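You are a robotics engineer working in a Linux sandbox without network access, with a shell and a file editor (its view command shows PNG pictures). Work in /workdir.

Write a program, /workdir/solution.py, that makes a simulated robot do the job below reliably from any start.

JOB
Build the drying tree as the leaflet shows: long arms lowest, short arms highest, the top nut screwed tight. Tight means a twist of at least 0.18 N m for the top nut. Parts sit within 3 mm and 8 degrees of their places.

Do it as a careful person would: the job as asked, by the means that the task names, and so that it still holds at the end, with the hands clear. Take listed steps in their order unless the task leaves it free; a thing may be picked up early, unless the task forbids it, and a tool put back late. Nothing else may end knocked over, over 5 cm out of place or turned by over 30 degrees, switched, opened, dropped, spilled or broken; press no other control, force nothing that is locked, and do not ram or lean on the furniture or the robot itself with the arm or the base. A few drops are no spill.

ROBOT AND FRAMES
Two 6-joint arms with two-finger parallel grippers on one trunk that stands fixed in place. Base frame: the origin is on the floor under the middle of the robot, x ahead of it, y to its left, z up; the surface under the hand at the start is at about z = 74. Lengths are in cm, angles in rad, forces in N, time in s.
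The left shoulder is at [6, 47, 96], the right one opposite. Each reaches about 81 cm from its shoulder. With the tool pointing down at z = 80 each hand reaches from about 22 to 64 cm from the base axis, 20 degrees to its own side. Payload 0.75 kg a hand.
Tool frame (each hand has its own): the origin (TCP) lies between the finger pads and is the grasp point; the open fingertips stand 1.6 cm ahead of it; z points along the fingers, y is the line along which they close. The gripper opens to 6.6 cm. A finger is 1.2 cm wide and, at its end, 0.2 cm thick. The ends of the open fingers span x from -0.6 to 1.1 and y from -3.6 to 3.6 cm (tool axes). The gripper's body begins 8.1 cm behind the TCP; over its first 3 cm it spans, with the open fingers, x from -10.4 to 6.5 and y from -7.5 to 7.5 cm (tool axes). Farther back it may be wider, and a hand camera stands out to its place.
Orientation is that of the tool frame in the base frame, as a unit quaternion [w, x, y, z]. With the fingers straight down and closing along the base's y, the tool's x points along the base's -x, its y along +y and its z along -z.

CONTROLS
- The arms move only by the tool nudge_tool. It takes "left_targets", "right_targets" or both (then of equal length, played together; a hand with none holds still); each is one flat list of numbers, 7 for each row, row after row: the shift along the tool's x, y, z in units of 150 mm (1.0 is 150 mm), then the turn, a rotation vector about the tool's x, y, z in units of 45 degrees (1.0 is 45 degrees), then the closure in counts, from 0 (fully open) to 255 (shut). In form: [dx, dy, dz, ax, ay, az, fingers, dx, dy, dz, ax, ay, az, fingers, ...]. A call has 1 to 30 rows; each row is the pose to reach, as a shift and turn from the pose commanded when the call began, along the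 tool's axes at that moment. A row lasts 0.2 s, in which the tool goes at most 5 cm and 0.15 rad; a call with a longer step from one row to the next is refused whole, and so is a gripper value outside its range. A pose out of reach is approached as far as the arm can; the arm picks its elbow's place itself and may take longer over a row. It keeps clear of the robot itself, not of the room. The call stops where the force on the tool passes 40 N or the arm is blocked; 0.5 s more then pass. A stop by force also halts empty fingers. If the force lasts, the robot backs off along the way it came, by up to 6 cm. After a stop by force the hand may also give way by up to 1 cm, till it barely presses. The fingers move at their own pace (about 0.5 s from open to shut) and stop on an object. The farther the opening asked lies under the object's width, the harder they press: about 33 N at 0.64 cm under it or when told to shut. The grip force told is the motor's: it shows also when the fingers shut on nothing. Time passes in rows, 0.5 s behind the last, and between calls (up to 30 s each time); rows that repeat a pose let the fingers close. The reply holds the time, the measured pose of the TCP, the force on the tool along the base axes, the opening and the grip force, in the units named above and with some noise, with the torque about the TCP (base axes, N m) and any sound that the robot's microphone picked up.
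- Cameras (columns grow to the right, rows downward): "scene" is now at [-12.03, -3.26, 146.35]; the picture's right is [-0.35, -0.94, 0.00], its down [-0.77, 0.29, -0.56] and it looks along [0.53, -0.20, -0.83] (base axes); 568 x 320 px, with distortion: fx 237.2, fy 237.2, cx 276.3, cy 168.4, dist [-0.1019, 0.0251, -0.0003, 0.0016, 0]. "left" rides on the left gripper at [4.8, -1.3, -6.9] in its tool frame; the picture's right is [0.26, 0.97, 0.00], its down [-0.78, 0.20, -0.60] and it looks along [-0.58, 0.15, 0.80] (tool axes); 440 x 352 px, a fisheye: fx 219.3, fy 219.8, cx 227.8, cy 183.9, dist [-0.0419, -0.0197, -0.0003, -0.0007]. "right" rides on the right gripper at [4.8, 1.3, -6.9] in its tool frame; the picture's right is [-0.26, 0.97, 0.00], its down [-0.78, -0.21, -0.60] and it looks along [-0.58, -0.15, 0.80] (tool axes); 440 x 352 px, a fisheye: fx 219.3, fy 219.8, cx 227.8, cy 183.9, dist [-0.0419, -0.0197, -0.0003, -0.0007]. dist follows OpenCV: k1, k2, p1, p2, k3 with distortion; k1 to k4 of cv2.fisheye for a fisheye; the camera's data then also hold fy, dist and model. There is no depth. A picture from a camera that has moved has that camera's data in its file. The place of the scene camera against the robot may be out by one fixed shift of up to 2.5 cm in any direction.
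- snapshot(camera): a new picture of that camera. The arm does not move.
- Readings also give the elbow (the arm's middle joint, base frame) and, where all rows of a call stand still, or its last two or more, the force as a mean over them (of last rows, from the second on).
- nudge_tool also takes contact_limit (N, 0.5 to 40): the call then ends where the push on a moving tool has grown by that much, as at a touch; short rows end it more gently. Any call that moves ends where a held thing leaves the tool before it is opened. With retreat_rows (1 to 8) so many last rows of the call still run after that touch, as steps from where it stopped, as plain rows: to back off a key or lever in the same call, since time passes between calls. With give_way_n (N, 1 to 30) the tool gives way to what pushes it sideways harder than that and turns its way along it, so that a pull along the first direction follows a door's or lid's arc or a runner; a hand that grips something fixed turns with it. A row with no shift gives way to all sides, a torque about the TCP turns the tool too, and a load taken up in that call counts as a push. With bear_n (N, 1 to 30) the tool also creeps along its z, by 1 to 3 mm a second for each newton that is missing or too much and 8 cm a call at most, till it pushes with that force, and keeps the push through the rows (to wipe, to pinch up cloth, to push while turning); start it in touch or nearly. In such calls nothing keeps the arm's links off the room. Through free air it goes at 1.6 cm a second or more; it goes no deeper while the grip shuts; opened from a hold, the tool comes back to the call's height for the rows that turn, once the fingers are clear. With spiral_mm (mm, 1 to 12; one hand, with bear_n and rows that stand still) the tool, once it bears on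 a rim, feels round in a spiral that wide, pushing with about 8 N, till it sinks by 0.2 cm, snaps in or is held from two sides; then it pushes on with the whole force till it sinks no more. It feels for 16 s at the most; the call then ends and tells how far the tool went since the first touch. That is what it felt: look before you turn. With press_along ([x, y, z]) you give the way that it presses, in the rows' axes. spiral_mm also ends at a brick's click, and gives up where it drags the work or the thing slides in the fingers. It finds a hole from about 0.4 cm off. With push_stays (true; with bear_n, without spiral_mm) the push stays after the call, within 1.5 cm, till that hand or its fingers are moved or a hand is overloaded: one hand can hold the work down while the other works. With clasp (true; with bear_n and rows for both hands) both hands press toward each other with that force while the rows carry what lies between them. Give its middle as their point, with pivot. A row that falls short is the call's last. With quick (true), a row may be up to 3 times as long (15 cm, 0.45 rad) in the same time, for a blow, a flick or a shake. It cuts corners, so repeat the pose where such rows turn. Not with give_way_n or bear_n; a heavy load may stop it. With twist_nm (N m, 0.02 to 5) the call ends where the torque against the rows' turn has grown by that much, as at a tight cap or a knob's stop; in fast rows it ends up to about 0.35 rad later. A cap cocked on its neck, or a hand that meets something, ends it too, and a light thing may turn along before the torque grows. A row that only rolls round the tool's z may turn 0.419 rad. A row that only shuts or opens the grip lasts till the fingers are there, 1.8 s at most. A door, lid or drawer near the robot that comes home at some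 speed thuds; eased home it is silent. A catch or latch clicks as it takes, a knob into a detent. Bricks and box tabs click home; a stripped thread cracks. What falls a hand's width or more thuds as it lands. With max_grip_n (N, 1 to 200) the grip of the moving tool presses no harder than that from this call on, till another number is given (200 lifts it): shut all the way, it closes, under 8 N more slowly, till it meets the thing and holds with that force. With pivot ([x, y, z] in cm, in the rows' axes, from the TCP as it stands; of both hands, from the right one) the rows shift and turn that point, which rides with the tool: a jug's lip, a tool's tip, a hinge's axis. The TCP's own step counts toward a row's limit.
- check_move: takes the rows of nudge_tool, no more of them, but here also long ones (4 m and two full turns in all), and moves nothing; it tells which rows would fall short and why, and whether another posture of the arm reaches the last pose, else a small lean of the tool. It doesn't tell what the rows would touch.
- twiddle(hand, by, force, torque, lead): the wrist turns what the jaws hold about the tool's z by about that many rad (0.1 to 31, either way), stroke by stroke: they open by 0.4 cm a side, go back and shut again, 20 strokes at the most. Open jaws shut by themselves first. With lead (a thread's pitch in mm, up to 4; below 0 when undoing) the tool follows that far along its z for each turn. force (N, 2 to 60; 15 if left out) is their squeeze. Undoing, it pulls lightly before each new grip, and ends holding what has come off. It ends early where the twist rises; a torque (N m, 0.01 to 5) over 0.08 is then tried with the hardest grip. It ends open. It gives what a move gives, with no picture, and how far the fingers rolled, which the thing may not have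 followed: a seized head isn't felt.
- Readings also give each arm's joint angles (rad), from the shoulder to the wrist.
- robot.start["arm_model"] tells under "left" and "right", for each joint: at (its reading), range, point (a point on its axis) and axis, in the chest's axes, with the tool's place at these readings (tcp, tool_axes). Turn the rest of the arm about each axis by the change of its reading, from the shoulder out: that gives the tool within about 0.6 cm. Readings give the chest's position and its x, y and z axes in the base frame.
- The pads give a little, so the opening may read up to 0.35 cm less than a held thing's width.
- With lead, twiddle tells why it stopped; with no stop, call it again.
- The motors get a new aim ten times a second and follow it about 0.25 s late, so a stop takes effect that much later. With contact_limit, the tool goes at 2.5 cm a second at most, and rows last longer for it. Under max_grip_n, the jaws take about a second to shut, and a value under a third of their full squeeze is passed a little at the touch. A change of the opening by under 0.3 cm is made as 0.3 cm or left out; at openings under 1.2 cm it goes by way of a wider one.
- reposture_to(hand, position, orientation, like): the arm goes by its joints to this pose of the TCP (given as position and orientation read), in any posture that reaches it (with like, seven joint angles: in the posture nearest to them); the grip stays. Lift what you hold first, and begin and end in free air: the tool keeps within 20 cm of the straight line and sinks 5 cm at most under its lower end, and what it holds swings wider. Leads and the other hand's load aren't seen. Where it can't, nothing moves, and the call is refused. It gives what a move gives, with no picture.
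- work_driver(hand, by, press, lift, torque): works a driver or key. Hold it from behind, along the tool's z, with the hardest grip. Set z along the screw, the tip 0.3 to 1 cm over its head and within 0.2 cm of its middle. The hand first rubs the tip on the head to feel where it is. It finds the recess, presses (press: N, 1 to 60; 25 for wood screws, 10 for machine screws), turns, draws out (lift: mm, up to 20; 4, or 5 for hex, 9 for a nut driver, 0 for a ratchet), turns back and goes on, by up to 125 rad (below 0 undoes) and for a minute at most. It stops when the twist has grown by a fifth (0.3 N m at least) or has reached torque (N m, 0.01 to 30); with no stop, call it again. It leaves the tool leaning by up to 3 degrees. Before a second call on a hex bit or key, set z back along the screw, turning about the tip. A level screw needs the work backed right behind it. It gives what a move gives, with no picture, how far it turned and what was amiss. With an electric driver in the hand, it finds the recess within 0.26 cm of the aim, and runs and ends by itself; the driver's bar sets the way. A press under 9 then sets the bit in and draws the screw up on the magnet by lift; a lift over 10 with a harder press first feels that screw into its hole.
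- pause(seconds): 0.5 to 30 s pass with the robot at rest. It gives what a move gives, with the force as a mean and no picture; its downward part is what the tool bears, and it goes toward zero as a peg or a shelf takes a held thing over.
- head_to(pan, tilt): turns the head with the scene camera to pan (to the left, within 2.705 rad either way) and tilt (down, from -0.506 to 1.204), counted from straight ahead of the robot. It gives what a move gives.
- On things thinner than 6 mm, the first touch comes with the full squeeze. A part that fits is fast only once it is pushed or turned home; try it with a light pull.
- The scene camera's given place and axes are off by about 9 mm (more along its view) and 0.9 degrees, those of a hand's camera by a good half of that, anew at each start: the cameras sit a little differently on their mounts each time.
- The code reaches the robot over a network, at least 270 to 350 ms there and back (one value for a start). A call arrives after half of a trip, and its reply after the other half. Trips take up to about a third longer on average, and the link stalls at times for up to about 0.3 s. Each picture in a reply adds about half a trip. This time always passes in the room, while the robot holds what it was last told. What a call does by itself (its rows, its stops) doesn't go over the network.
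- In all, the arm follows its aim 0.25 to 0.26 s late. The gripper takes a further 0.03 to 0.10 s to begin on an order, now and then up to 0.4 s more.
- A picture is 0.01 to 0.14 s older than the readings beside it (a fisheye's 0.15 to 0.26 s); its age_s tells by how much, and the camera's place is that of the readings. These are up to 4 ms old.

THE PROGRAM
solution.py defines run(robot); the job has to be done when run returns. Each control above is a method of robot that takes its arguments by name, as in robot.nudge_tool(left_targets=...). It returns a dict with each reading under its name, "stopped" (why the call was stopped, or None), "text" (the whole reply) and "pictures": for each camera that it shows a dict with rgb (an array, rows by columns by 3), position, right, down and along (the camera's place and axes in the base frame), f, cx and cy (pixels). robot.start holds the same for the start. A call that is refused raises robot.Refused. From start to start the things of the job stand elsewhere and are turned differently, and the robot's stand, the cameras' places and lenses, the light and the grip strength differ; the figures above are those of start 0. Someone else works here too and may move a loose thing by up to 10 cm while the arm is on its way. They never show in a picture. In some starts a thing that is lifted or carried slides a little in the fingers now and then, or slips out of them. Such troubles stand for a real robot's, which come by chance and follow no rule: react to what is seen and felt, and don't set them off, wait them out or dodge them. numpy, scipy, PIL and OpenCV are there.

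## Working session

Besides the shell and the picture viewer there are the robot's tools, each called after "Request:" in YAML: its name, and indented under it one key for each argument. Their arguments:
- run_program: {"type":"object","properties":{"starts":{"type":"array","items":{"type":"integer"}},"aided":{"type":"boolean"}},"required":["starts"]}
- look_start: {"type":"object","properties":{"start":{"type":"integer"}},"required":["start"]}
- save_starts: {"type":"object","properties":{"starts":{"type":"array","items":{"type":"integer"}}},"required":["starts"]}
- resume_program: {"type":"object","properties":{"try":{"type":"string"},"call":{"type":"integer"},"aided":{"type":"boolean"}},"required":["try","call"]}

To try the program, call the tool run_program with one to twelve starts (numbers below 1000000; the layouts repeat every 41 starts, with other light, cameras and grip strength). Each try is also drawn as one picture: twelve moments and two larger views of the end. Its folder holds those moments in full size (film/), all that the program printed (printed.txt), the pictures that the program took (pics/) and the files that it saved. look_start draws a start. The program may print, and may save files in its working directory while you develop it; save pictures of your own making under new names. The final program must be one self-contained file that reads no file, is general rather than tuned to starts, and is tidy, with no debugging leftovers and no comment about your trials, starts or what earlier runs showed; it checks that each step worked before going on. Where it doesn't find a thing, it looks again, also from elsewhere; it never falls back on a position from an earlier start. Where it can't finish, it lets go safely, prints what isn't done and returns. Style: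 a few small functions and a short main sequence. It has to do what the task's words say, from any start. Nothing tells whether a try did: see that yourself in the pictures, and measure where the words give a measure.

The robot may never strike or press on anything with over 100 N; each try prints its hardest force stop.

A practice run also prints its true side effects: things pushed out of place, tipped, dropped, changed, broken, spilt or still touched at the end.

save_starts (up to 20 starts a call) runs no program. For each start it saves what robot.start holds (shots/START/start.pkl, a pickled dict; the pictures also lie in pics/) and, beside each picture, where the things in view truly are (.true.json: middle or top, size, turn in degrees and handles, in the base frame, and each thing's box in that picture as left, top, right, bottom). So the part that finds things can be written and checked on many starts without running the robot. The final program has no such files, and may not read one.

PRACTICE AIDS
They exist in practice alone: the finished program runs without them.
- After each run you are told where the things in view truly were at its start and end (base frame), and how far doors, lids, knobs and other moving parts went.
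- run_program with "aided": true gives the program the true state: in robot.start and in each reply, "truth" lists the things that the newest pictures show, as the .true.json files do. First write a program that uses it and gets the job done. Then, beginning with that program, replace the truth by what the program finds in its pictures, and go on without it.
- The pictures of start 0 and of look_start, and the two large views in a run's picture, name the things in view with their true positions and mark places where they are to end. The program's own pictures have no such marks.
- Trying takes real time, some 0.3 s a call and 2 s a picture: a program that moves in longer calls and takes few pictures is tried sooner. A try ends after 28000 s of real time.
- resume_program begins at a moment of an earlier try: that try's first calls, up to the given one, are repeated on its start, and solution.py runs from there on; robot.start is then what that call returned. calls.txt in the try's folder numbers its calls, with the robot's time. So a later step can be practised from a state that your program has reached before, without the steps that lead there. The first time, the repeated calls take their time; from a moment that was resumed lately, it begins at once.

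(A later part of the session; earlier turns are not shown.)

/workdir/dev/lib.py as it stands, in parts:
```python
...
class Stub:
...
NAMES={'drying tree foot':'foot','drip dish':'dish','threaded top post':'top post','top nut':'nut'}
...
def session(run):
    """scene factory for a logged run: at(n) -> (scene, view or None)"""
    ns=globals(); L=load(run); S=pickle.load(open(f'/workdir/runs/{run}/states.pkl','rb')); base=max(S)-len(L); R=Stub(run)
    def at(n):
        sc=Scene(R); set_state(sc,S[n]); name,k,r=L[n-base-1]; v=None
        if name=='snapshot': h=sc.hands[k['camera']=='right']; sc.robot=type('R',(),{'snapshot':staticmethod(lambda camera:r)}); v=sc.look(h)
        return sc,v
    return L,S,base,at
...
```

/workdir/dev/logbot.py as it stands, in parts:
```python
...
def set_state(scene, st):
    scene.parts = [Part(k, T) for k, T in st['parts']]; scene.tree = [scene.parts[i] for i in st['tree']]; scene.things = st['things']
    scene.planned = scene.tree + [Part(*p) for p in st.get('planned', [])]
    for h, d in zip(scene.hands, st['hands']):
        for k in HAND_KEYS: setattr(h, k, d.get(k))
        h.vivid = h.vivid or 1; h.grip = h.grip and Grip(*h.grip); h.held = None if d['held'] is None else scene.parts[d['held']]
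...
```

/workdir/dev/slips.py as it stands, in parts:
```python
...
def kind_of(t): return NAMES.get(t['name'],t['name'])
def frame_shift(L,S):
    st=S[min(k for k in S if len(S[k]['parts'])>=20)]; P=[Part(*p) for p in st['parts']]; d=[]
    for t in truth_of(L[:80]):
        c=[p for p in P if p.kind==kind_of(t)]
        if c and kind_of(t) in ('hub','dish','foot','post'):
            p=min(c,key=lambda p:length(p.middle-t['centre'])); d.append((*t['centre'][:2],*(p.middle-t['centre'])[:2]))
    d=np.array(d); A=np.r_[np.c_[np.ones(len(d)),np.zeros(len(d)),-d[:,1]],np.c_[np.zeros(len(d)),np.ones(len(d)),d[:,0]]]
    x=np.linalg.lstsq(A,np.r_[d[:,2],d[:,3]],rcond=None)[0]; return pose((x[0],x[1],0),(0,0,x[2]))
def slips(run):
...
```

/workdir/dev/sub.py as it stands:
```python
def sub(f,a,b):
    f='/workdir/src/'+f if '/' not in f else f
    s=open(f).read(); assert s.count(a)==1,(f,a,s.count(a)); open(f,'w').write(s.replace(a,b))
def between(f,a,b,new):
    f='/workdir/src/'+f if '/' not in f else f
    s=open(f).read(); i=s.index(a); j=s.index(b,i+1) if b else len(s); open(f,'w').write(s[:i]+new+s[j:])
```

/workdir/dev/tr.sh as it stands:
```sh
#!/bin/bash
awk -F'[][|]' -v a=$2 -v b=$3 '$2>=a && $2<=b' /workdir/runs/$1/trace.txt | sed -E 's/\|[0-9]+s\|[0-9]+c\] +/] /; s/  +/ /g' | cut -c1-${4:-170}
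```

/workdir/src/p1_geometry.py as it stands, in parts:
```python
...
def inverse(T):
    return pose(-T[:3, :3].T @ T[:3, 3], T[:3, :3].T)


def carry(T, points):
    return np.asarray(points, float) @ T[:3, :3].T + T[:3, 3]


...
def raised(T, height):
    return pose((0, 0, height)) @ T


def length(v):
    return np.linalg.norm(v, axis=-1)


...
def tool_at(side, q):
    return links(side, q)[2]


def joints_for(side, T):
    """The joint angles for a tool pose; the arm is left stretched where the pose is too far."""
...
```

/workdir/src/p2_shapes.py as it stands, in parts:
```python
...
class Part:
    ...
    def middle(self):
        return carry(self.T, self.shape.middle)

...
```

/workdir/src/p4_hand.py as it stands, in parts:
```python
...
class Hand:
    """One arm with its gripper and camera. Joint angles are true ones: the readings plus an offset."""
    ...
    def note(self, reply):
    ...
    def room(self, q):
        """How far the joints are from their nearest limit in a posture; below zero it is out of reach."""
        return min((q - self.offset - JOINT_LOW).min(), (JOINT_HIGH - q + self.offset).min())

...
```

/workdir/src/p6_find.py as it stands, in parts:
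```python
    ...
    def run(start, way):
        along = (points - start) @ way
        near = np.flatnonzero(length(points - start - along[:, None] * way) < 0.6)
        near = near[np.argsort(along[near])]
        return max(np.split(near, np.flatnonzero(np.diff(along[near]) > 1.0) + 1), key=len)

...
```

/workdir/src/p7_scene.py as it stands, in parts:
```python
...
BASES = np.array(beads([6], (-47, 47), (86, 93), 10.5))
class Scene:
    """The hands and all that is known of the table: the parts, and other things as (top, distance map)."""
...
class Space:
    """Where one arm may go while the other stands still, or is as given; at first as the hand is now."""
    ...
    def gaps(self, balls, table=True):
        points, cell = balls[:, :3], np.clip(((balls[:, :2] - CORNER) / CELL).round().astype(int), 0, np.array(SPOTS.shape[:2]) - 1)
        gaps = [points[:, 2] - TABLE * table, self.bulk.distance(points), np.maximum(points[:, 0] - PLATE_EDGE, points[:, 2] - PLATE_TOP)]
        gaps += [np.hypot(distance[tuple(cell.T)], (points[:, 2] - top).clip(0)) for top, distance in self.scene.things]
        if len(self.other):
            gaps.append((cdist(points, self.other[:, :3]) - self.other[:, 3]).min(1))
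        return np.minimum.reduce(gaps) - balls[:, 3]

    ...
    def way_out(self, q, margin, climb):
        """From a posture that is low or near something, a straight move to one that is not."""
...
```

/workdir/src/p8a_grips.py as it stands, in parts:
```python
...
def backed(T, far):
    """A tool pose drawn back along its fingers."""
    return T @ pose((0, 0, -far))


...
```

```bash
cd /workdir; python3 - <<'E'
import sys; sys.path.insert(0,'dev')
from sub import *
between('/workdir/dev/slips.py','def slips',"if __name__",'''def slips(run):
    """per hold: true centre in the tool's frame (first -> change by the end), and my estimate's error at first and at the end"""
    L,S,base,at=session(run); F=frame_shift(L,S); keys=sorted(S)
    for k,side in enumerate(('left','right')):
        h=Hand(Stub(run),side); eps=[[]]
        for i,(n,kw,r) in enumerate(L,1+base):
            if side+'_position' not in r: continue
            h.offset=S[max([x for x in keys if x<=i],default=keys[0])]['hands'][k]['offset']; h.note(r)
            if 'left the tool' in (r['stopped'] or '') and side in r['stopped']: print(run,i,side,'LEFT TOOL')
            if r[side+'_grip_force']>5 and h.width>.5: eps[-1].append((i,h.tool,r.get('truth',[])))
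            elif eps[-1]: eps.append([])
        for e in filter(None,eps):
            sts=[S[x] for x in keys if e[0][0]<=x<=e[-1][0]+1 and S[x]['hands'][k]['held'] is not None]
            if not sts: continue
            kind=sts[0]['parts'][sts[0]['hands'][k]['held']][0]; est=[Part(kind,s['hands'][k]['hold']).middle for s in (sts[0],sts[-1])]; C=[]
            for i,T,tr in e:
                c=[carry(inverse(T)@F,t['centre']) for t in tr if kind_of(t)==kind]; ref=C[-1][1] if C else est[0]
                if c and length(np.array(c)-ref).min()<3: C.append((i,c[length(np.array(c)-ref).argmin()]))
            if len(C)<4: continue
            c=np.array([x for _,x in C]); a,b=np.median(c[:3],0),np.median(c[-4:],0); st=length(np.diff(c,axis=0))
            if max(length(b-a)/.7,length(est[0]-a)/.8,length(est[1]-b)/.8)>1: print(run[4:],e[0][0],e[-1][0],side,kind,'at',a.round(1),'true change',(b-a).round(1),'step',st.max().round(1),C[st.argmax()+1][0],'| err first',(est[0]-a).round(1),'last',(est[1]-b).round(1))
''')
E
python3 dev/slips.py 033_start{0,1,3,4,5,6,8,10} | sed 's/  */ /g; s/\[ /[/g'
```

```text
start1 410 527 left long arm at [-5.5 -0. -2.2] true change [-1. 0.3 4.6] step 1.3 514 | err first [-1. 0. -1.] last [-2.9 -0.2 0.6]
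start1 630 650 left long arm at [-2.2 -0.5 -0.2] true change [-0.2 -0.7 -0.4] step 0.8 639 | err first [-1.1 0. -1. ] last [0.2 0.7 0.2]
start1 666 687 left long arm at [-2.7 -0.6 0.9] true change [0.2 -0.6 -0.4] step 0.7 674 | err first [0.3 0.1 -0.2] last [-0.3 0.7 0.2]
start1 608 631 right long arm at [-8.6 -0. 2.8] true change [1.6 0.5 2.9] step 2.2 612 | err first [0.2 0. 0.9] last [-0.7 -0.5 1.3]
start3 498 514 left long arm at [6.6 0.6 1.3] true change [0.3 0.6 -0.4] step 0.8 504 | err first [-0.1 -0.1 0.1] last [-0.4 -0.7 -0.2]
033_start4 1503 left LEFT TOOL
start5 956 973 left long arm at [6.2 -0.1 1.9] true change [0.6 0.7 -0.4] step 0.6 960 | err first [0.2 0.1 -0.1] last [-0.4 -0.6 0.4]
start5 990 1011 left long arm at [-7.3 0.3 5. ] true change [0.4 0.4 -0.1] step 0.7 999 | err first [-0.4 -0.3 -0.9] last [-0.5 -0.7 -0.1]
start5 1030 1048 left long arm at [3.2 -0.1 1.6] true change [0.7 0.3 -0.6] step 0.9 1039 | err first [-0.2 0.1 -0.4] last [-0.8 -0.2 0.2]
start5 923 940 right long arm at [-7.7 -0.4 3.9] true change [0.4 0.4 0.4] step 2.5 924 | err first [-0.1 0.4 -2.3] last [-0.4 0. -0.5]
start5 972 991 right long arm at [5.1 0.6 -1.5] true change [-0. 0.9 -0.8] step 1.1 982 | err first [0. -0.1 -0.7] last [0.4 -1. 0.5]
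start5 1010 1031 right long arm at [-4.6 -0.4 -1.7] true change [0.2 0.3 -0.2] step 0.5 1018 | err first [-0. -0.1 -0.8] last [-0.2 -0.3 -0.2]
start5 1047 1066 right long arm at [-7.5 0. 0.4] true change [-0.2 -0.1 0.1] step 0.3 1053 | err first [-0.7 -0. -0.5] last [-0.2 0.1 -0.1]
033_start6 1038 left LEFT TOOL
start6 300 318 left long arm at [6.5 0.3 1.4] true change [0.4 0.7 -0.4] step 0.8 307 | err first [-0.1 0.1 -0. ] last [-0.5 -0.5 0. ]
start6 392 415 left long arm at [-2.7 -0.3 -0.1] true change [-0.1 -0.5 -0. ] step 0.3 401 | err first [0.3 -0.2 -0.8] last [0.1 0.4 -0.1]
start6 436 455 left long arm at [-7.2 -0.1 5.3] true change [0.1 0.7 -0.1] step 0.8 444 | err first [-0.3 0.1 -1. ] last [0.1 -0.6 -0.2]
start6 851 866 left medium arm at [-1.6 0.1 1. ] true change [0.8 0.7 -0.1] step 1.0 855 | err first [0.3 0.3 -0. ] last [-0.5 -0.3 0.1]
start6 905 922 left medium arm at [4.9 -0.2 1.8] true change [-0.4 0.5 0.4] step 0.8 909 | err first [0.1 0.2 -0.1] last [0.5 -0.2 -0.4]
start6 939 958 left medium arm at [-1.2 -0.1 1.8] true change [-0.4 0.1 -0.2] step 0.5 948 | err first [0.1 0.1 -0.9] last [1. -0. -0.2]
start6 974 996 left medium arm at [-1.1 -0. 1.9] true change [-0.5 -0.2 0.4] step 0.6 987 | err first [0.2 0. -0.9] last [0.6 0.3 -0.6]
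start6 1015 1037 left medium arm at [-1.7 -0.2 2.5] true change [-0.4 0.8 0.1] step 0.7 1024 | err first [0.1 0.2 -1.3] last [1.8 -0.6 -1.3]
033_start6 1038 right LEFT TOOL
start6 264 282 right long arm at [-7.8 -0.4 1.6] true change [0.3 0.2 1. ] step 0.8 268 | err first [0.1 0.4 0.1] last [-0.2 0.1 -0.3]
start6 373 393 right long arm at [-7.2 0.2 3.7] true change [-0.3 0.7 -0.8] step 1.5 381 | err first [-0.2 -0.2 -0.5] last [0.1 -0.8 0.3]
start6 414 437 right long arm at [2.3 0.5 3.1] true change [-0.4 -0.5 0.6] step 1.0 423 | err first [0.3 -0.5 -0.4] last [0.6 -0. -0.8]
start6 815 835 right medium arm at [-6.2 -0.2 0.1] true change [-0.1 0.2 0.9] step 0.5 817 | err first [0. 0.2 0.2] last [0.1 0. -0.5]
start6 921 940 right medium arm at [-3.8 0.2 6.8] true change [-1.1 -0.8 -0.7] step 1.1 930 | err first [-0. -0.2 -0.7] last [0.8 0.6 0.2]
start6 957 975 right medium arm at [-4.2 0.1 6.7] true change [-0.4 0.1 -0.5] step 0.6 966 | err first [0.4 -0.1 -1. ] last [0.9 -0.2 -0.1]
start6 995 1016 right medium arm at [-4. 0.2 6.3] true change [-1.1 -0.1 -0.5] step 1.4 1006 | err first [0.7 -0.2 -0.4] last [1.3 -0.1 0.2]
start6 1172 1195 right hub at [0.5 0. 1.1] true change [-0.2 -0.2 0.8] step 0.8 1175 | err first [-0. -0. 0.1] last [0.2 0.1 -0.3]
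033_start8 885 left LEFT TOOL
start8 396 412 left long arm at [-7.3 0. -1.9] true change [-0.3 -0. 1.2] step 0.7 398 | err first [-0.1 -0. 0.1] last [-0.2 -0. -0.2]
start8 652 666 left medium arm at [1.4 0.3 1.2] true change [0.2 0.8 0. ] step 0.7 656 | err first [0.2 0.1 0. ] last [-0. -0.6 0. ]
start8 443 462 right long arm at [-7.5 -0. 4. ] true change [0.7 -0. 1.2] step 0.7 449 | err first [0.1 0. -0.1] last [-0.4 0.1 -0.3]
033_start10 436 left LEFT TOOL
033_start10 1087 left LEFT TOOL
033_start10 1376 left LEFT TOOL
start10 581 597 left long arm at [6.8 -0.5 1.4] true change [0.2 -0.8 -0.1] step 0.7 586 | err first [-0.4 0. 0.1] last [-0.6 0.8 -0.1]
start10 730 745 left medium arm at [-0.9 -0.4 1.4] true change [-0.3 -0.8 -0.2] step 0.9 733 | err first [-0. -0.1 -0.1] last [0.2 0.7 0.1]
start10 916 936 left medium arm at [-1.5 -0.3 1. ] true change [0.4 -0.9 -0.4] step 1.1 925 | err first [-0.3 -0.2 -0.4] last [-1. 0.8 0. ]
033_start10 1376 right LEFT TOOL
start10 398 419 right long arm at [-7.7 -0.1 3.3] true change [0.1 -0. 0.2] step 1.8 399 | err first [-0. 0.1 -1.6] last [-0. 0.1 -0.2]
start10 538 558 right long arm at [-4. 0.4 4.8] true change [0.1 -0.9 -0.3] step 0.6 546 | err first [0.2 -0.4 -0.5] last [0.1 0.5 0.2]
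start10 596 619 right long arm at [-7.9 -0. 0.4] true change [-0.1 0.1 0.4] step 0.3 614 | err first [-0.4 0. -0.9] last [0.1 -0.1 -0.7]
start10 744 765 right medium arm at [-6.5 -0.3 1.7] true change [0.1 0.8 -0.3] step 1.1 753 | err first [-0.2 0.3 -0.7] last [0.1 -0.5 -0.1]
start10 903 917 right medium arm at [5. 0.6 1.2] true change [0.5 -0.5 -0.3] step 0.8 907 | err first [0.1 -0.2 0.2] last [-0.4 0.3 0.3]
start10 935 961 right medium arm at [-6.1 -0.1 0.9] true change [-0.1 0.2 0.1] step 0.3 944 | err first [-0.9 0.1 -0.9] last [-0.4 -0.1 -0.4]
```

```bash
cd /workdir; cat > tmp/w4.py <<'E'
exec(open('/workdir/dev/lib.py').read())
for arg in sys.argv[1:]:
    run,side,kind,a,b=arg.split(':'); a=int(a); b=int(b)
    L,S,base,at=session(run); h=Hand(Stub(run),side); h.offset=S[max(S)]['hands'][side=='right']['offset']; print(arg)
    for i in range(a,b+1):
        n,kw,r=L[i-base-1]
        if side+'_targets' not in kw: continue
        h.note(r); T=h.tool
        c=sorted([t for t in r.get('truth',[]) if NAMES.get(t['name'],t['name'])==kind],key=lambda t:length(np.array(t['centre'])-T[:3,3]))
        print(' ',i,round(r['clock'],1),T[:3,3].round(1),'w',h.width,'F',r[side+'_grip_force'],c and (carry(inverse(T),c[0]['centre']).round(1).tolist(),c[0]['centre'],c[0]['tilt']),(r['stopped'] or '')[:60])
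E
python3 tmp/w4.py "033_start10:left:long arm:415:437" "033_start10:left:short arm:1078:1088" "033_start8:left:short arm:882:886"; dev/tr.sh 033_start10 405 436; dev/tr.sh 033_start10 1065 1087; dev/tr.sh 033_start8 870 885
```

```text
033_start10:left:long arm:415:437
  425 912.4 [32.  59.9 99.9] w 6.6 F 0.0 ([10.0, -35.2, 24.2], [36.9, 23.2, 76.5], 0) 
  426 916.7 [41.5 18.6 91.4] w 6.6 F 0.1 ([5.8, -1.0, 14.9], [35.6, 19.9, 76.5], 0) 
  427 918.7 [41.7 18.1 82.8] w 6.6 F 0.1 ([6.3, -0.3, 6.4], [35.6, 19.9, 76.5], 0) 
  429 920.9 [41.6 18.4 80.9] w 2.8 F 0.1 ([6.2, -0.6, 4.4], [35.6, 19.9, 76.5], 0) 
  431 922.9 [41.6 18.1 79.5] w 2.8 F 0.1 ([6.3, -0.4, 2.9], [35.6, 19.9, 76.5], 0) 
  432 924.5 [41.5 18.2 78.4] w 2.8 F 0.1 ([6.2, -0.5, 1.9], [35.6, 19.9, 76.5], 0) 
  433 926.5 [41.5 18.2 78.4] w 1.1 F 33.4 ([6.1, -0.5, 1.7], [35.6, 19.8, 76.6], 1) 
  434 928.3 [41.5 18.2 81.5] w 1.1 F 33.0 ([6.1, -0.5, 1.9], [35.6, 19.8, 79.7], 1) 
  436 933.8 [41.4 18.3 91.9] w 0.0 F 26.3 ([-1.7, -3.0, 16.2], [42.1, 15.4, 75.6], 10) stopped in row 6 (left hand): the held thing left the tool; 
  437 936.0 [41.3 18.3 91.9] w 6.58 F 0.0 ([-1.7, -3.0, 16.2], [42.1, 15.4, 75.6], 10) 
033_start10:left:short arm:1078:1088
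  1078 2310.7 [35.9 35.6 91.9] w 6.58 F 0.0 [] 
  1079 2312.8 [35.8 35.4 81.5] w 6.58 F 0.1 [] 
  1081 2314.9 [34.8 35.8 79.8] w 2.77 F 0.1 [] 
  1083 2316.9 [34.  36.2 78.8] w 2.77 F 0.0 [] 
  1084 2318.6 [33.5 36.5 77.7] w 2.77 F 0.1 [] 
  1085 2320.6 [33.5 36.6 77.7] w 1.1 F 33.3 [] 
  1086 2322.4 [33.3 36.5 80.9] w 1.1 F 33.0 [] 
  1087 2324.8 [33.7 36.4 88.9] w 0.0 F 25.5 [] stopped in row 4 (left hand): the held thing left the tool; 
  1088 2327.1 [33.7 36.4 88.9] w 6.58 F 0.0 [] 
033_start8:left:short arm:882:886
  882 1896.9 [28.8 40.2 78.5] w 2.78 F 0.1 [] 
  883 1898.5 [28.1 40.3 77.5] w 2.78 F 0.0 [] 
  884 1900.6 [28.  40.3 77.5] w 1.09 F 33.3 [] 
  885 1902.8 [27.8 40.4 80.9] w 0.0 F 26.2 [] stopped in row 5 (left hand): the held thing left the tool; 
  886 1905.1 [27.8 40.4 80.9] w 6.59 F 0.0 [] 
[407] hold True pad [ 0.04 -0.02 -0.06] turn [0.1 0.2 0.2] w 1.07
[408] lined up right tilt 12 room 0.77
[408] base moved [0.15 0.06 0.05] [-0.4 1.7 -1.1] tilt [-1.7 2.1]
[414] thread True pecks 2 [[-0.06, -0.04, -0.41], [-0.07, 0.02, -0.61], [-0.02, 0.02, -0.66], [0.03, 0.01, -0.89]]
[418] slid [ 0.07 -0.08 0.18] [ 0.3 -0.1 0.2] F [ 0.2 -0.6 6.1]
[422] height left 0.15 share 0.85 views 1
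[422] 7 long arm
[424] take long arm@36,20 left tilt 0 w1.2 - at [14.8 0. 0.8]
[428] near long arm [ 0. -0.04 0. ] [ 0.5 -0.3 -0.1] share 0.78
[430] near long arm [-0.03 0.02 0.02] [ 1.1 -0.3 -0.2] share 0.69
[433] taken pad off [-0.03 0. -0.08] turn [ 0. -0.2 0. ] w 1.1
[435] hold True pad [-0.14 0.02 0.1 ] turn [-0. 1.2 0.1] w 1.1
[436] TROUBLE Dropped: the long arm has slipped from the left hand <build add_part fetch hand_over travel follow play>
[1065] slid [ 0.62 -0.01 0.11] [ 0.5 -0.7 -0.5] F [-0.6 0.3 7.6]
[1069] height left 0.22 share 0.68 views 1
[1073] height left 0.02 share 0.79 views 3
[1073] 18 short arm
[1076] take short arm@37,35 left tilt 35 w1.2 fit at [0.5 0. 0.8]
[1080] near short arm [ 0.06 0.11 -0.04] [-0.2 -0.1 -0.4] share 0.74
[1082] near short arm [ 0.03 -0.02 -0.02] [-0.4 -0.1 -0. ] share 0.67
[1085] taken pad off [-0.07 0. -0.13] turn [ 0. -1.7 0. ] w 1.1
[1087] TROUBLE Dropped: the short arm has slipped from the left hand <build add_part put_on line_up travel follow play>
[872] height left 0.05 share 0.75 views 3
[872] 18 short arm
[876] take short arm@32,40 left tilt 34 w1.2 fit at [0.5 0. 0.8]
[879] near short arm [ 0.02 -0.04 -0.14] [ 0.6 -0. -0.2] share 0.88
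[881] near short arm [ 0.03 0. -0.03] [ 0.6 -0.1 0. ] share 0.81
[884] taken pad off [-0.09 0. -0.13] turn [ 0. -2.2 0. ] w 1.09
[885] TROUBLE Dropped: the short arm has slipped from the left hand <build add_part fetch lift glide shift play>
```

```bash
cd /workdir; cat > dev/stats.py <<'E'
import sys,re,glob,numpy as np
from collections import defaultdict,Counter
pecks=defaultdict(list); odd=[]; H=defaultdict(list)
for f in sorted(sum([glob.glob(f'/workdir/runs/{r}*/trace.txt') for r in sys.argv[1:]],[])):
    run=f.split('/')[-2]; kind=None; hs=[]; slid=None; c=Counter(); per=Counter()
    for l in list(open(f))+['[0|] end']:
        n=l[1:l.index('|')]; t=l.split('] ',1)[1].strip()
        if not t.startswith('height left') and hs:
            H[kind].append((slid,hs[-1][0]))
            if abs(hs[-1][0])>.2 or abs(slid)>.3 or hs[-1][1]<.55: odd.append(f'{run}@{n} {kind} slid {slid} seen {hs}')
            hs=[]
        if m:=re.match(r'(\d+) (.*)',t): kind=m[2]; step=m[1]
        elif m:=re.match(r'thread (\w+) pecks (\d+)',t): pecks[kind].append(m[2] if m[1]=='True' else 'F')
        elif m:=re.match(r'slid \[(.*?)\]',t): slid=float(m[1].split()[2])
        elif m:=re.match(r'height left (\S+) share (\S+) views (\d)',t): hs.append((float(m[1]),float(m[2]),int(m[3])))
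        for k in ('take ','handover True','handover False','put ','TROUBLE'): c[k]+=t.startswith(k)
        if t.startswith('handover True'): per[step]+=1
    print(run,dict(c),'handovers/step',list(per.values()))
for k in pecks: print(k,' '.join(pecks[k]),'| slid, seen',H[k] and (np.mean(H[k],0).round(2),np.std(H[k],0).round(2)))
print('\n'.join(odd))
E
python3 dev/stats.py 033
```

```text
033_start0 {'take ': 39, 'handover True': 12, 'handover False': 4, 'put ': 5, 'TROUBLE': 1} handovers/step [1, 3, 1, 1, 1, 3, 2]
033_start1 {'take ': 20, 'handover True': 5, 'handover False': 0, 'put ': 5, 'TROUBLE': 6} handovers/step [1, 4]
033_start10 {'take ': 39, 'handover True': 12, 'handover False': 1, 'put ': 3, 'TROUBLE': 2} handovers/step [1, 3, 3, 2, 1, 2]
033_start3 {'take ': 35, 'handover True': 8, 'handover False': 0, 'put ': 4, 'TROUBLE': 0} handovers/step [3, 1, 3, 1]
033_start4 {'take ': 38, 'handover True': 9, 'handover False': 1, 'put ': 5, 'TROUBLE': 2} handovers/step [1, 1, 1, 1, 3, 2]
033_start5 {'take ': 18, 'handover True': 6, 'handover False': 0, 'put ': 1, 'TROUBLE': 6} handovers/step [5, 1]
033_start6 {'take ': 45, 'handover True': 19, 'handover False': 0, 'put ': 0, 'TROUBLE': 2} handovers/step [1, 6, 1, 7, 1, 1, 2]
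033_start8 {'take ': 30, 'handover True': 5, 'handover False': 0, 'put ': 2, 'TROUBLE': 6} handovers/step [1, 1, 1, 2]
dish 1 4 2 1 1 F 1 5 1 8 1 4 F 1 8 1 2 1 20 | slid, seen (array([0.13, 0.04]), array([0.13, 0.07]))
post 1 1 1 1 6 F 2 2 F F F 1 1 F F 1 F F F F F 6 3 F 2 1 1 | slid, seen (array([0.08, 0.09]), array([0.16, 0.11]))
hub 1 2 1 1 2 1 2 1 1 1 1 1 1 1 F 1 1 1 1 1 1 1 1 2 1 1 1 | slid, seen (array([ 0.06, -0.01]), array([0.11, 0.06]))
long arm 6 1 1 1 1 1 6 F F 1 2 1 1 1 1 1 1 1 3 1 1 1 1 1 1 1 1 1 F F 11 1 1 1 1 | slid, seen (array([0.09, 0.07]), array([0.09, 0.07]))
medium arm 2 1 1 6 1 1 1 1 1 1 1 1 1 1 1 1 1 1 1 1 1 1 1 1 | slid, seen (array([0.1 , 0.08]), array([0.12, 0.08]))
top post 1 3 3 10 1 3 | slid, seen (array([0.08, 0.03]), array([0.11, 0.03]))
short arm 1 1 1 1 1 1 1 1 1 1 1 1 1 1 3 1 1 1 1 1 1 1 1 8 | slid, seen (array([0.12, 0.05]), array([0.07, 0.1 ]))
nut 1 1 1 1 1 | slid, seen []
033_start0@584 hub slid 0.48 seen [(0.63, 0.68, 1), (0.1, 0.71, 3)]
033_start5@431 post slid -0.24 seen [(0.58, 0.29, 1), (-0.08, 0.18, 3)]
033_start6@187 post slid 0.47 seen [(0.09, 0.78, 1)]
033_start6@690 post slid -0.07 seen [(1.33, 0.6, 1), (0.41, 0.78, 3)]
033_start6@842 medium arm slid 0.44 seen [(0.29, 0.81, 1), (0.09, 0.77, 3)]
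033_start8@694 medium arm slid 0.04 seen [(0.43, 0.61, 1), (0.21, 0.52, 3)]
033_start8@1078 short arm slid 0.03 seen [(0.36, 0.72, 1), (0.36, 0.72, 1)]
```

```bash
cd /workdir; cat > tmp/w5.py <<'E'
exec(open('/workdir/dev/lib.py').read())
run='033_start8'; L,S,base,at=session(run); sc=Scene(Stub(run)); set_state(sc,S[1079]); h=sc.hands[1]; sp=Space(sc,h)
def why(sp,q):
    balls=sp.hand.balls(q,sp.width); B=balls[:-3]; g=sp.gaps(B); k=g.argmin()
    outer,own=balls[:-14],np.r_[balls[-9:],BASES]; it=(cdist(outer[:,:3],own[:,:3])-own[:,3]-outer[:,3:]).min()
    return f'q {q} room {h.room(q):.2f} tool {tool_at(sp.hand.side,q)[:3,3]} gap {g[k]:.2f} ball {k}/{len(balls)} {B[k]} self {it:.2f}'
print(why(sp,h.q)); print(len(sp.way_out(h.q,2,True)))
for d in (1,2,4,7): print(why(sp,joints_for('right',raised(h.tool,d))))
p=[p for p in sc.loose if p.middle[2]>100][0]; print(why(sp,joints_for('right',backed(p.T@inverse(h.grip.hold),4.5))))
print([(p.kind,p.middle.round(1)) for p in sc.parts if p.middle[2]>100])
for i in range(1070,1080):
    n,k,r=L[i-1]
    if 'right_position' in r: h.note(r); print(i,why(sp,h.q),h.force)
E
python3 tmp/w5.py
```

```text
q [ 1.04  0.25  1.07 -0.01  1.79 -2.71] room 0.31 tool [ 27.8  -10.01 111.09] gap 2.42 ball 0/80 [ 29.99 -12.76 109.72   0.32] self -0.80
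1
q [ 1.04  0.26  1.01 -0.01  1.83 -2.71] room 0.31 tool [ 27.8  -10.01 112.09] gap 3.19 ball 18/80 [ 26.    -6.97 110.76   0.32] self -1.20
q [ 1.04  0.28  0.96 -0.01  1.88 -2.71] room 0.30 tool [ 27.8  -10.01 113.09] gap 4.19 ball 18/80 [ 26.    -6.97 111.76   0.32] self -1.61
q [ 1.04  0.32  0.83 -0.01  1.97 -2.71] room 0.21 tool [ 27.8  -10.01 115.09] gap 6.19 ball 18/80 [ 26.    -6.97 113.76   0.32] self -2.42
q [ 1.04  0.42  0.55 -0.01  2.15 -2.71] room 0.03 tool [ 27.8  -10.01 118.09] gap 9.14 ball 19/80 [ 26.34  -6.74 116.78   0.32] self -3.47
q [ 1.07  0.09  1.27 -0.07  1.56 -2.67] room 0.34 tool [ 27.65 -10.58 112.05] gap 3.36 ball 0/80 [ 30.   -13.17 110.64   0.32] self 1.80
[('hub', array([ 31. ,  -8. , 104.5])), ('top post', array([ 31. ,  -8. , 101.4])), ('short arm', array([ 26.7,  -1.6, 105.8])), ('short arm', array([ 35.5, -14.4, 105.7])), ('short arm', array([ 24.6, -12.4, 106. ])), ('short arm', array([ 37.5,  -3.7, 105.6]))]
1070 q [ 1.06  0.31  1.04 -0.06  1.8  -2.69] room 0.33 tool [ 28.75  -9.29 109.34] gap 0.97 ball 19/80 [ 27.38  -6.08 107.79   0.32] self -0.78 [-0.9 -1.4 11.7]
1071 q [ 1.06  0.31  1.03 -0.05  1.83 -2.69] room 0.33 tool [ 28.26  -9.72 109.71] gap 1.66 ball 19/80 [ 26.86  -6.53 108.16   0.32] self -1.04 [1.7 3.7 0.8]
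1072 q [ 1.06  0.33  1.03 -0.06  1.82 -2.69] room 0.33 tool [ 28.5   -9.32 108.45] gap 0.88 ball 21/80 [ 27.17  -5.83 107.57   0.45] self -0.98 [-1.4 -1.2  0. ]
1073 q [ 1.06  0.35  1.03 -0.06  1.83 -2.68] room 0.33 tool [ 28.54  -9.24 107.79] gap 0.44 ball 23/80 [ 27.26  -5.32 107.82   0.6 ] self -1.01 [-0.3 -1.1  0.6]
1074 q [ 1.04  0.23  1.21 -0.01  1.65 -2.7 ] room 0.32 tool [ 28.19  -9.67 107.51] gap 0.87 ball 1/80 [ 30.71 -12.18 106.15   0.32] self 0.73 [1.71 4.51 7.45]
1075 q [ 1.04  0.23  1.21 -0.01  1.65 -2.7 ] room 0.32 tool [ 28.13  -9.7  107.52] gap 0.91 ball 1/80 [ 30.66 -12.21 106.16   0.32] self 0.69 [-0.2 -0.8  2. ]
1076 q [ 1.04  0.23  1.21 -0.01  1.65 -2.71] room 0.31 tool [ 28.17  -9.65 107.53] gap 0.84 ball 1/80 [ 30.71 -12.14 106.17   0.32] self 0.70 [-0.44 -1.01 -0.13]
1077 q [ 1.04  0.25  1.07 -0.01  1.78 -2.7 ] room 0.31 tool [ 27.89  -9.84 111.05] gap 2.38 ball 0/80 [ 30.09 -12.58 109.68   0.32] self -0.65 [-3.9 -4.9 -4.5]
1079 q [ 1.04  0.25  1.07 -0.01  1.79 -2.71] room 0.31 tool [ 27.8  -10.01 111.09] gap 2.42 ball 0/80 [ 29.99 -12.76 109.72   0.32] self -0.80 [-3.24 -5.42 -4.1 ]
```

```bash
cd /workdir; cat > dev/posts.py <<'E'
exec(open('/workdir/dev/lib.py').read())
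import re
for f in sorted(sum([glob.glob(f'/workdir/runs/{r}*/trace.txt') for r in sys.argv[1:]],[])):
    run=f.split('/')[-2]; L,S,base,at=session(run); kind=''
    for l in open(f):
        n=int(l[1:l.index('|')]); t=l.split('] ',1)[1].strip()
        if m:=re.match(r'(\d+) (.*)',t): kind=m[2]; step=m[1]
        if t.startswith('lined up'): n0=n; lu=t[9:]
        if 'post' in kind and (m:=re.match(r'thread (\w+) pecks (\d+) (.*)',t)):
            for i in range(n0+1,n0+6):
                tr=L[i-base][2].get('truth',[]); side=lu.split()[0]; r=L[i-base][2]
                if side+'_position' not in r: continue
                c=sorted([x for x in tr if ('post' in x['name'] or 'foot' in x['name']) and length(np.array(x['centre'][:2])-r[side+'_position'][:2])<6],key=lambda x:-x['centre'][2])
                if len(c)>1: break
            d=eval(m[3]); 
            if len(c)>1: print(run,n0,step,lu,m[1],m[2],'yaw err',(c[0]['yaw']-c[1]['yaw']+22.5)%45-22.5,'xy',(np.array(c[0]['centre'])-c[1]['centre']).round(1),'tilts',c[0]['tilt'],c[1]['tilt'],'first',d[0],'min z',min(x[2] for x in d))
E
python3 dev/posts.py 033 | sed 's/033_start/s/'
```

```text
s0 192 3 right tilt 1 room 0.77 True 1 yaw err -1.0 xy [0.  0.1 8.1] tilts 1 0 first [0.04, -0.11, -0.82] min z -1.43
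s0 523 9 right tilt 12 room 0.70 True 1 yaw err -1.0 xy [ 0.   0.  11.6] tilts 1 1 first [-0.11, -0.04, -0.54] min z -0.89
s0 815 15 right tilt 22 room 0.81 True 1 yaw err 0.0 xy [ 0.1  0.1 10.8] tilts 2 0 first [-0.13, 0.19, -0.65] min z -1.08
s1 195 3 right tilt 1 room 0.76 True 1 yaw err 0.0 xy [ 0.  -0.1  8.6] tilts 0 0 first [0.06, 0.03, -0.36] min z -0.64
s10 300 3 right tilt 0 room 0.77 True 1 yaw err 1.0 xy [0.  0.  8.3] tilts 0 0 first [-0.07, 0.02, -0.43] min z -0.64
s10 651 9 right tilt 22 room 0.76 True 6 yaw err -2.0 xy [ 0.1  0.1 11.7] tilts 1 0 first [-0.01, 0.11, -0.47] min z -0.97
s10 985 15 right tilt 1 room 0.30 True 3 yaw err 1.0 xy [-0.2  0.2 11.7] tilts 1 0 first [-0.07, -0.02, -0.0] min z -1.22
s3 328 3 right tilt 1 room 0.76 False 12 yaw err 0.0 xy [0.1 0.  8.6] tilts 0 0 first [0.01, -0.03, -0.2] min z -0.25
s3 363 3 right tilt 1 room 0.79 True 2 yaw err 0.0 xy [0.1 0.2 9. ] tilts 1 0 first [-0.01, 0.21, 0.02] min z -1.43
s3 653 9 right tilt 34 room 0.54 True 2 yaw err 0.0 xy [ 0.2 -0.1 12.3] tilts 1 1 first [0.19, -0.22, 0.11] min z -0.96
s3 926 15 right tilt 1 room 0.24 True 3 yaw err 1.0 xy [-0.2  0.1 12.6] tilts 1 0 first [-0.06, 0.09, -0.0] min z -1.0
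s4 277 3 right tilt 11 room 0.35 False 12 yaw err 1.0 xy [0.  0.  8.8] tilts 0 0 first [-0.04, -0.01, -0.15] min z -0.58
s4 392 3 right tilt 34 room 0.24 False 12 yaw err 1.0 xy [-0.2 -0.3  9.1] tilts 3 0 first [0.07, 0.02, -0.41] min z -0.46
s4 460 3 right tilt 38 room 0.19 False 12 yaw err 0.0 xy [ 0.1 -0.1  8.9] tilts 1 0 first [-0.1, -0.06, -0.09] min z -0.24
s4 494 3 right tilt 39 room 0.20 True 1 yaw err 0.0 xy [0. 0. 8.] tilts 0 0 first [-0.17, -0.02, -0.95] min z -1.7
s4 780 9 right tilt 26 room 0.44 True 1 yaw err 1.0 xy [-0.2  0.  12.6] tilts 1 0 first [-0.06, 0.0, -0.87] min z -1.5
s4 1075 15 right tilt 37 room 0.46 True 10 yaw err 0.0 xy [-0.2 -0.3 12.4] tilts 1 0 first [0.01, 0.02, -0.4] min z -0.75
s5 318 3 right tilt 0 room 0.79 False 12 yaw err -22.0 xy [0.1 0.  9.1] tilts 1 0 first [0.0, 0.01, -0.01] min z -0.13
s5 369 3 right tilt 2 room 0.81 False 12 yaw err -20.0 xy [-0.1  0.1  9.1] tilts 1 0 first [0.13, -0.09, 0.03] min z -0.03
s5 411 3 right tilt 21 room 0.40 True 1 yaw err -16.0 xy [-0.4  0.4  7.8] tilts 20 0 first [-0.07, -0.04, -0.65] min z -1.13
s5 542 3 right tilt 12 room 0.71 False 12 yaw err 4.0 xy [-4.6  1.2  8.9] tilts 1 88 first [-0.1, -0.06, 0.01] min z 0.0
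s5 584 3 right tilt 12 room 0.64 False 12 yaw err 8.0 xy [-4.6  1.1  8.8] tilts 0 88 first [0.02, 0.08, -0.08] min z -0.08
s5 618 3 right tilt 13 room 0.64 False 12 yaw err 12.0 xy [-4.6  1.1  8.7] tilts 0 88 first [0.01, 0.1, -0.14] min z -0.14
s5 652 3 right tilt 13 room 0.65 False 12 yaw err 14.0 xy [-4.5  1.1  8.7] tilts 1 88 first [0.07, 0.08, -0.14] min z -0.14
s5 772 3 right tilt 1 room 0.51 False 12 yaw err 14.0 xy [-4.6  1.2  8.9] tilts 2 88 first [0.05, -0.11, 0.1] min z -0.17
s5 824 3 right tilt 3 room 0.78 True 6 yaw err 16.0 xy [-4.4  1.1  8.9] tilts 0 88 first [0.07, -0.05, -0.05] min z -1.32
s6 170 3 right tilt 0 room 0.77 True 3 yaw err 0.0 xy [0.3 0.  9. ] tilts 1 0 first [-0.02, -0.32, 0.49] min z -1.34
s6 623 9 right tilt 27 room 0.43 False 12 yaw err 0.0 xy [-0.1  0.2 12.3] tilts 2 1 first [0.15, -0.11, 0.02] min z -0.54
s6 668 9 right tilt 29 room 0.77 True 2 yaw err 3.0 xy [-0.5  0.  12.2] tilts 3 1 first [-0.05, -0.15, -0.48] min z -1.03
s6 1149 15 right tilt 11 room 0.56 True 1 yaw err -1.0 xy [-0.1  0.1 10.7] tilts 1 0 first [-0.03, -0.07, -0.76] min z -1.1
s8 256 3 right tilt 0 room 0.78 True 1 yaw err -1.0 xy [0. 0. 8.] tilts 1 0 first [0.05, -0.06, -0.77] min z -1.32
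s8 487 9 right tilt 11 room 0.58 True 1 yaw err 0.0 xy [ 0.   0.  11.7] tilts 1 1 first [0.09, 0.11, -0.5] min z -0.81
s8 719 15 right tilt 2 room 0.31 True 3 yaw err -1.0 xy [ 0.1  0.1 11.7] tilts 1 0 first [0.05, -0.18, 0.29] min z -1.16
```

```bash
cd /workdir; for a in "3 329 362" "4 278 303" "4 393 450" "4 461 490" "6 624 660" "10 652 680" "4 1076 1120"; do set -- $a; dev/tr.sh 033_start$1 $2 $3 900 | grep thread | sed 's/, /,/g; s/0\././g; s/\],\[/ | /g'; done; grep -h "thread False" runs/033_start{0,3,4,6,8,10}/trace.txt | cut -c1-30; grep -n "thread False" runs/033_start{0,3,4,5,6,8,10}/trace.txt | cut -c1-70
```

```text
[352] thread False pecks 12 [[.01,-.03,-.2 | .04,-.16,.19 | -.01,.02,-.08 | -.01,.05,-.25 | .01,-.34,.21 | .06,.09,.23 | -.1,-.05,.11 | .2,-.1,.2 | -.09,.24,.21 | -.1,-.25,.18 | .22,.03,.21 | -.21,.02,.22]]
[302] thread False pecks 12 [[-.04,-.01,-.15 | -.08,.02,-.34 | .28,.08,.14 | -.12,.14,.16 | -.05,-.07,-.02 | .17,.2,.14 | -.09,-.01,-.52 | -.12,-.02,-.58 | .31,.03,.12 | .07,.23,.11 | -.14,-.08,-.27 | .43,.21,.08 | -.22,.18,.14]]
[450] thread False pecks 12 [[.07,.02,-.41 | .37,.07,-.42 | .22,-.05,-.42 | .36,.06,-.44 | .17,.14,-.43 | .19,-.18,-.44 | .31,.12,-.44 | .11,.01,-.42 | .38,-.12,-.45 | .17,.18,-.43 | .05,-.17,-.42 | .39,.03,-.46 | -.05,.15,-.45]]
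[484] thread False pecks 12 [[-.1,-.06,-.09 | -.08,-.07,-.24 | .23,-.16,.05 | -.13,-.02,-.02 | -.05,-.07,-.15 | .24,.12,.08 | -.2,-.04,.05 | .16,-.14,.05 | .0,.14,.07 | -.04,-.31,.06 | .32,.2,.12 | -.26,.07,.08]]
[655] thread False pecks 12 [[.15,-.11,.02 | .06,-.07,.07 | .11,-.11,.06 | -.05,.05,.06 | -.01,-.15,-.52 | -.0,-.21,-.54 | .05,.03,-.42 | -.04,-.16,-.11 | .23,-.16,.1 | .03,.11,.13 | -.02,-.15,-.15 | .3,-.11,.15 | -.14,.0,.1]]
[666] thread True pecks 6 [[-.01,.11,-.47 | -.02,.28,-.61 | .05,.38,.05 | .14,.21,.05 | -.06,.3,.04 | -.03,-.01,-.34 | -.01,.09,-.53 | .01,.21,-.83 | .04,.26,-.97]]
[1099] thread True pecks 10 [[.01,.02,-.4 | -.01,.08,-.57 | -.03,-.02,-.02 | .08,-.13,-.04 | -.1,-.01,-.04 | -.04,-.17,-.35 | .04,-.21,-.36 | .11,.01,-.06 | -.21,-.14,-.07 | .24,-.27,-.03 | -.09,.18,-.06 | -.07,-.12,-.53 | -.02,-.14,-.75]]
[352|790s|99c]     thread Fals
[302|706s|94c]     thread Fals
[450|1028s|118c]     thread Fa
[484|1097s|120c]     thread Fa
[830|1862s|146c]     thread Fa
[517|1151s|94c]     thread Fal
[551|1217s|95c]     thread Fal
[655|1427s|99c]     thread Fal
[247|554s|69c]     thread Fals
runs/033_start3/trace.txt:72:[352|790s|99c]     thread False pecks 12 
runs/033_start4/trace.txt:60:[302|706s|94c]     thread False pecks 12 
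runs/033_start4/trace.txt:74:[450|1028s|118c]     thread False pecks 1
runs/033_start4/trace.txt:79:[484|1097s|120c]     thread False pecks 1
runs/033_start4/trace.txt:188:[830|1862s|146c]     thread False pecks 
runs/033_start5/trace.txt:30:[254|565s|75c]     thread False pecks 32 
runs/033_start5/trace.txt:47:[359|780s|77c]     thread False pecks 12 
runs/033_start5/trace.txt:52:[400|859s|79c]     thread False pecks 12 
runs/033_start5/trace.txt:71:[574|1255s|110c]     thread False pecks 1
runs/033_start5/trace.txt:76:[608|1324s|111c]     thread False pecks 1
runs/033_start5/trace.txt:81:[642|1390s|111c]     thread False pecks 1
runs/033_start5/trace.txt:86:[677|1458s|112c]     thread False pecks 1
runs/033_start5/trace.txt:100:[813|1764s|143c]     thread False pecks 
runs/033_start6/trace.txt:137:[517|1151s|94c]     thread False pecks 1
runs/033_start6/trace.txt:142:[551|1217s|95c]     thread False pecks 1
runs/033_start6/trace.txt:160:[655|1427s|99c]     thread False pecks 1
runs/033_start10/trace.txt:32:[247|554s|69c]     thread False pecks 32
```

```bash
cd /workdir; for a in "5 190 290" "10 180 290" "6 500 600" "4 800 860"; do set -- $a; dev/tr.sh 033_start$1 $2 $3 1100 | grep -E "thread|lined|base moved|hold" | sed 's/, /,/g; s/0\././g; s/\],\[/|/g'; done
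```

```text
[254] thread False pecks 32 [[.07,.01,-.04|-.01,-.03,-.07|.11,.01,-.19|-.11,.08,-.25|.05,-.12,-.31|.15,.11,-.35|-.2,-.04,-.54|.19,-.08,-.37|-.06,.18,-.46|-.12,-.22,-.44|.09,.05,-.49|-.31,.02,-.41|.05,-.28,-.48|.05,.22,-.34|-.3,-.17,-.37|.26,-.11,-.43|-.18,.32,-.41|-.08,-.34,-.45|.3,.24,-.4|-.21,.11,-.3|.23,-.27,-.46|-.07,.24,-.5|-.29,-.31,-.45|.39,.08,-.33|-.33,.24,-.33|.03,-.46,-.5|.13,.26,-.49|-.36,-.15,-.39|.38,-.19,-.39|-.23,.35,-.37|-.17,-.48,-.49|.54,.16,-.25]]
[257] hold True pad [-.11 -.05 .04] turn [.3 .1 .2] w 3.43
[258] lined up left tilt 18 room .41
[258] base moved [. . .] [. . .] tilt [ .1 -.1]
[261] thread True pecks 1 [[-.19,-.04,-1.04|-.28,-.18,-1.78]]
[289] thread True pecks 8 [[.13,.12,-.01|.16,.14,-.0|.23,.16,-.02|.08,.19,-.03|.11,.01,-.05|.24,.23,.0|.04,.11,-.03|.22,-.11,-.69|.26,-.12,-1.21]]
[247] thread False pecks 32 [[.22,-.16,.24|.09,-.08,.23|.21,-.11,.28|-.16,.02,-.07|.17,-.22,.26|.25,-.02,.27|-.13,-.1,.02|.3,-.27,.29|.03,.19,.28|-.08,-.24,.25|.31,-.03,.29|-.17,.01,.02|.3,-.3,.28|.18,.19,.26|-.17,-.34,.28|.34,-.08,.29|-.09,.14,.26|-.02,-.34,.26|.37,.15,.29|-.26,-.01,.3|.28,-.36,.28|.09,.37,.3|-.16,-.38,.28|.49,-.08,.3|-.18,.15,.3|.18,-.43,.28|.33,.25,.34|-.35,-.13,.28|.45,-.24,.3|-.04,.34,.32|-.05,-.41,.26|.45,.09,.36]]
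[251] hold True pad [-.01 .01 -.03] turn [-.2 -.8 -. ] w 3.42
[252] lined up left tilt 11 room .27
[252] base moved [. . .] [. . .] tilt [.1 . ]
[256] thread True pecks 1 [[-.14,.21,-.56|-.15,.41,-.97]]
[270] thread True pecks 5 [[.18,-.13,.3|.14,-.06,.27|.21,-.08,.29|-.13,.04,-.23|-.16,-.01,-1.17|-.16,.0,-1.49]]
[517] thread False pecks 12 [[-.01,.01,-.18|-.02,.07,-.29|.06,.01,-.52|.01,.08,-.25|.03,-.07,-.31|.07,.07,-.54|-.09,.04,-.1|.09,-.03,-.43|.06,.01,-.48|.08,.28,-.12|-.09,-.18,-.13|.22,.11,-.33|-.13,.09,-.07]]
[522] hold True pad [-.02 .02 .04] turn [ . -.1 -.1] w 1.08
[526] hold True pad [ .02 . -.04] turn [ . . -.] w 1.08
[527] lined up left tilt 24 room .47
[527] base moved [ .04 -.03 .01] [-.1 -.6 .1] tilt [-.7 1.4]
[551] thread False pecks 12 [[.02,-.03,-.25|.06,-.1,-.44|.06,-.0,-.58|.0,-.02,-.33|.06,-.17,-.43|.07,.07,-.59|-.05,-.08,-.27|.14,-.18,-.56|.03,.06,-.31|.03,-.19,-.3|.28,.06,-.5|-.06,.02,-.23]]
[556] hold True pad [-.03 . .02] turn [-. -.1 . ] w 1.08
[560] hold True pad [ .04 . -.04] turn [ . .2 -. ] w 1.08
[561] lined up left tilt 24 room .46
[561] base moved [.03 .01 . ] [ .3 -.2 -.1] tilt [-.3 1.4]
[589] thread True pecks 11 [[-.04,.05,-.15|-.01,.06,-.24|.13,-.01,-.3|-.05,.13,-.09|-.02,-.18,-.22|.05,.04,-.26|.01,.0,-.12|.1,-.06,-.3|-.03,.24,-.11|-.2,-.17,-.13|.32,.06,-.48|.21,.03,-.69]]
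[805] hold True pad [ .02 .01 -.03] turn [-. 1.6 . ] w 5.86
[810] hold True pad [-. . .01] turn [ . -.4 . ] w 5.86
[811] lined up right tilt 24 room .27
[811] base moved [ .07 -.11 .08] [-.3 -.6 .1] tilt [-.8 -1.3]
[830] thread False pecks 12 [[-.01,.02,-.34|.07,.27,-.51|.07,.18,-.1|.28,.38,-.12|.03,.42,-.12|-.16,-.17,2.03|-.01,.03,2.55|-.18,-.03,2.16|.2,-.19,2.54|-.16,.11,2.42|-.22,-.34,2.44|.12,.08,2.47|-.27,.06,1.64]]
[836] hold True pad [-. -.01 -.01] turn [-. .1 -. ] w 5.86
[840] hold True pad [. . .] turn [-. -.4 .1] w 5.86
[841] lined up right tilt 24 room .29
[841] base moved [ .01 .06 -.02] [ .3 -.1 .2] tilt [-.5 -1.3]
[845] thread True pecks 1 [[-.03,-.01,-.56|-.0,-.04,-.91]]
```

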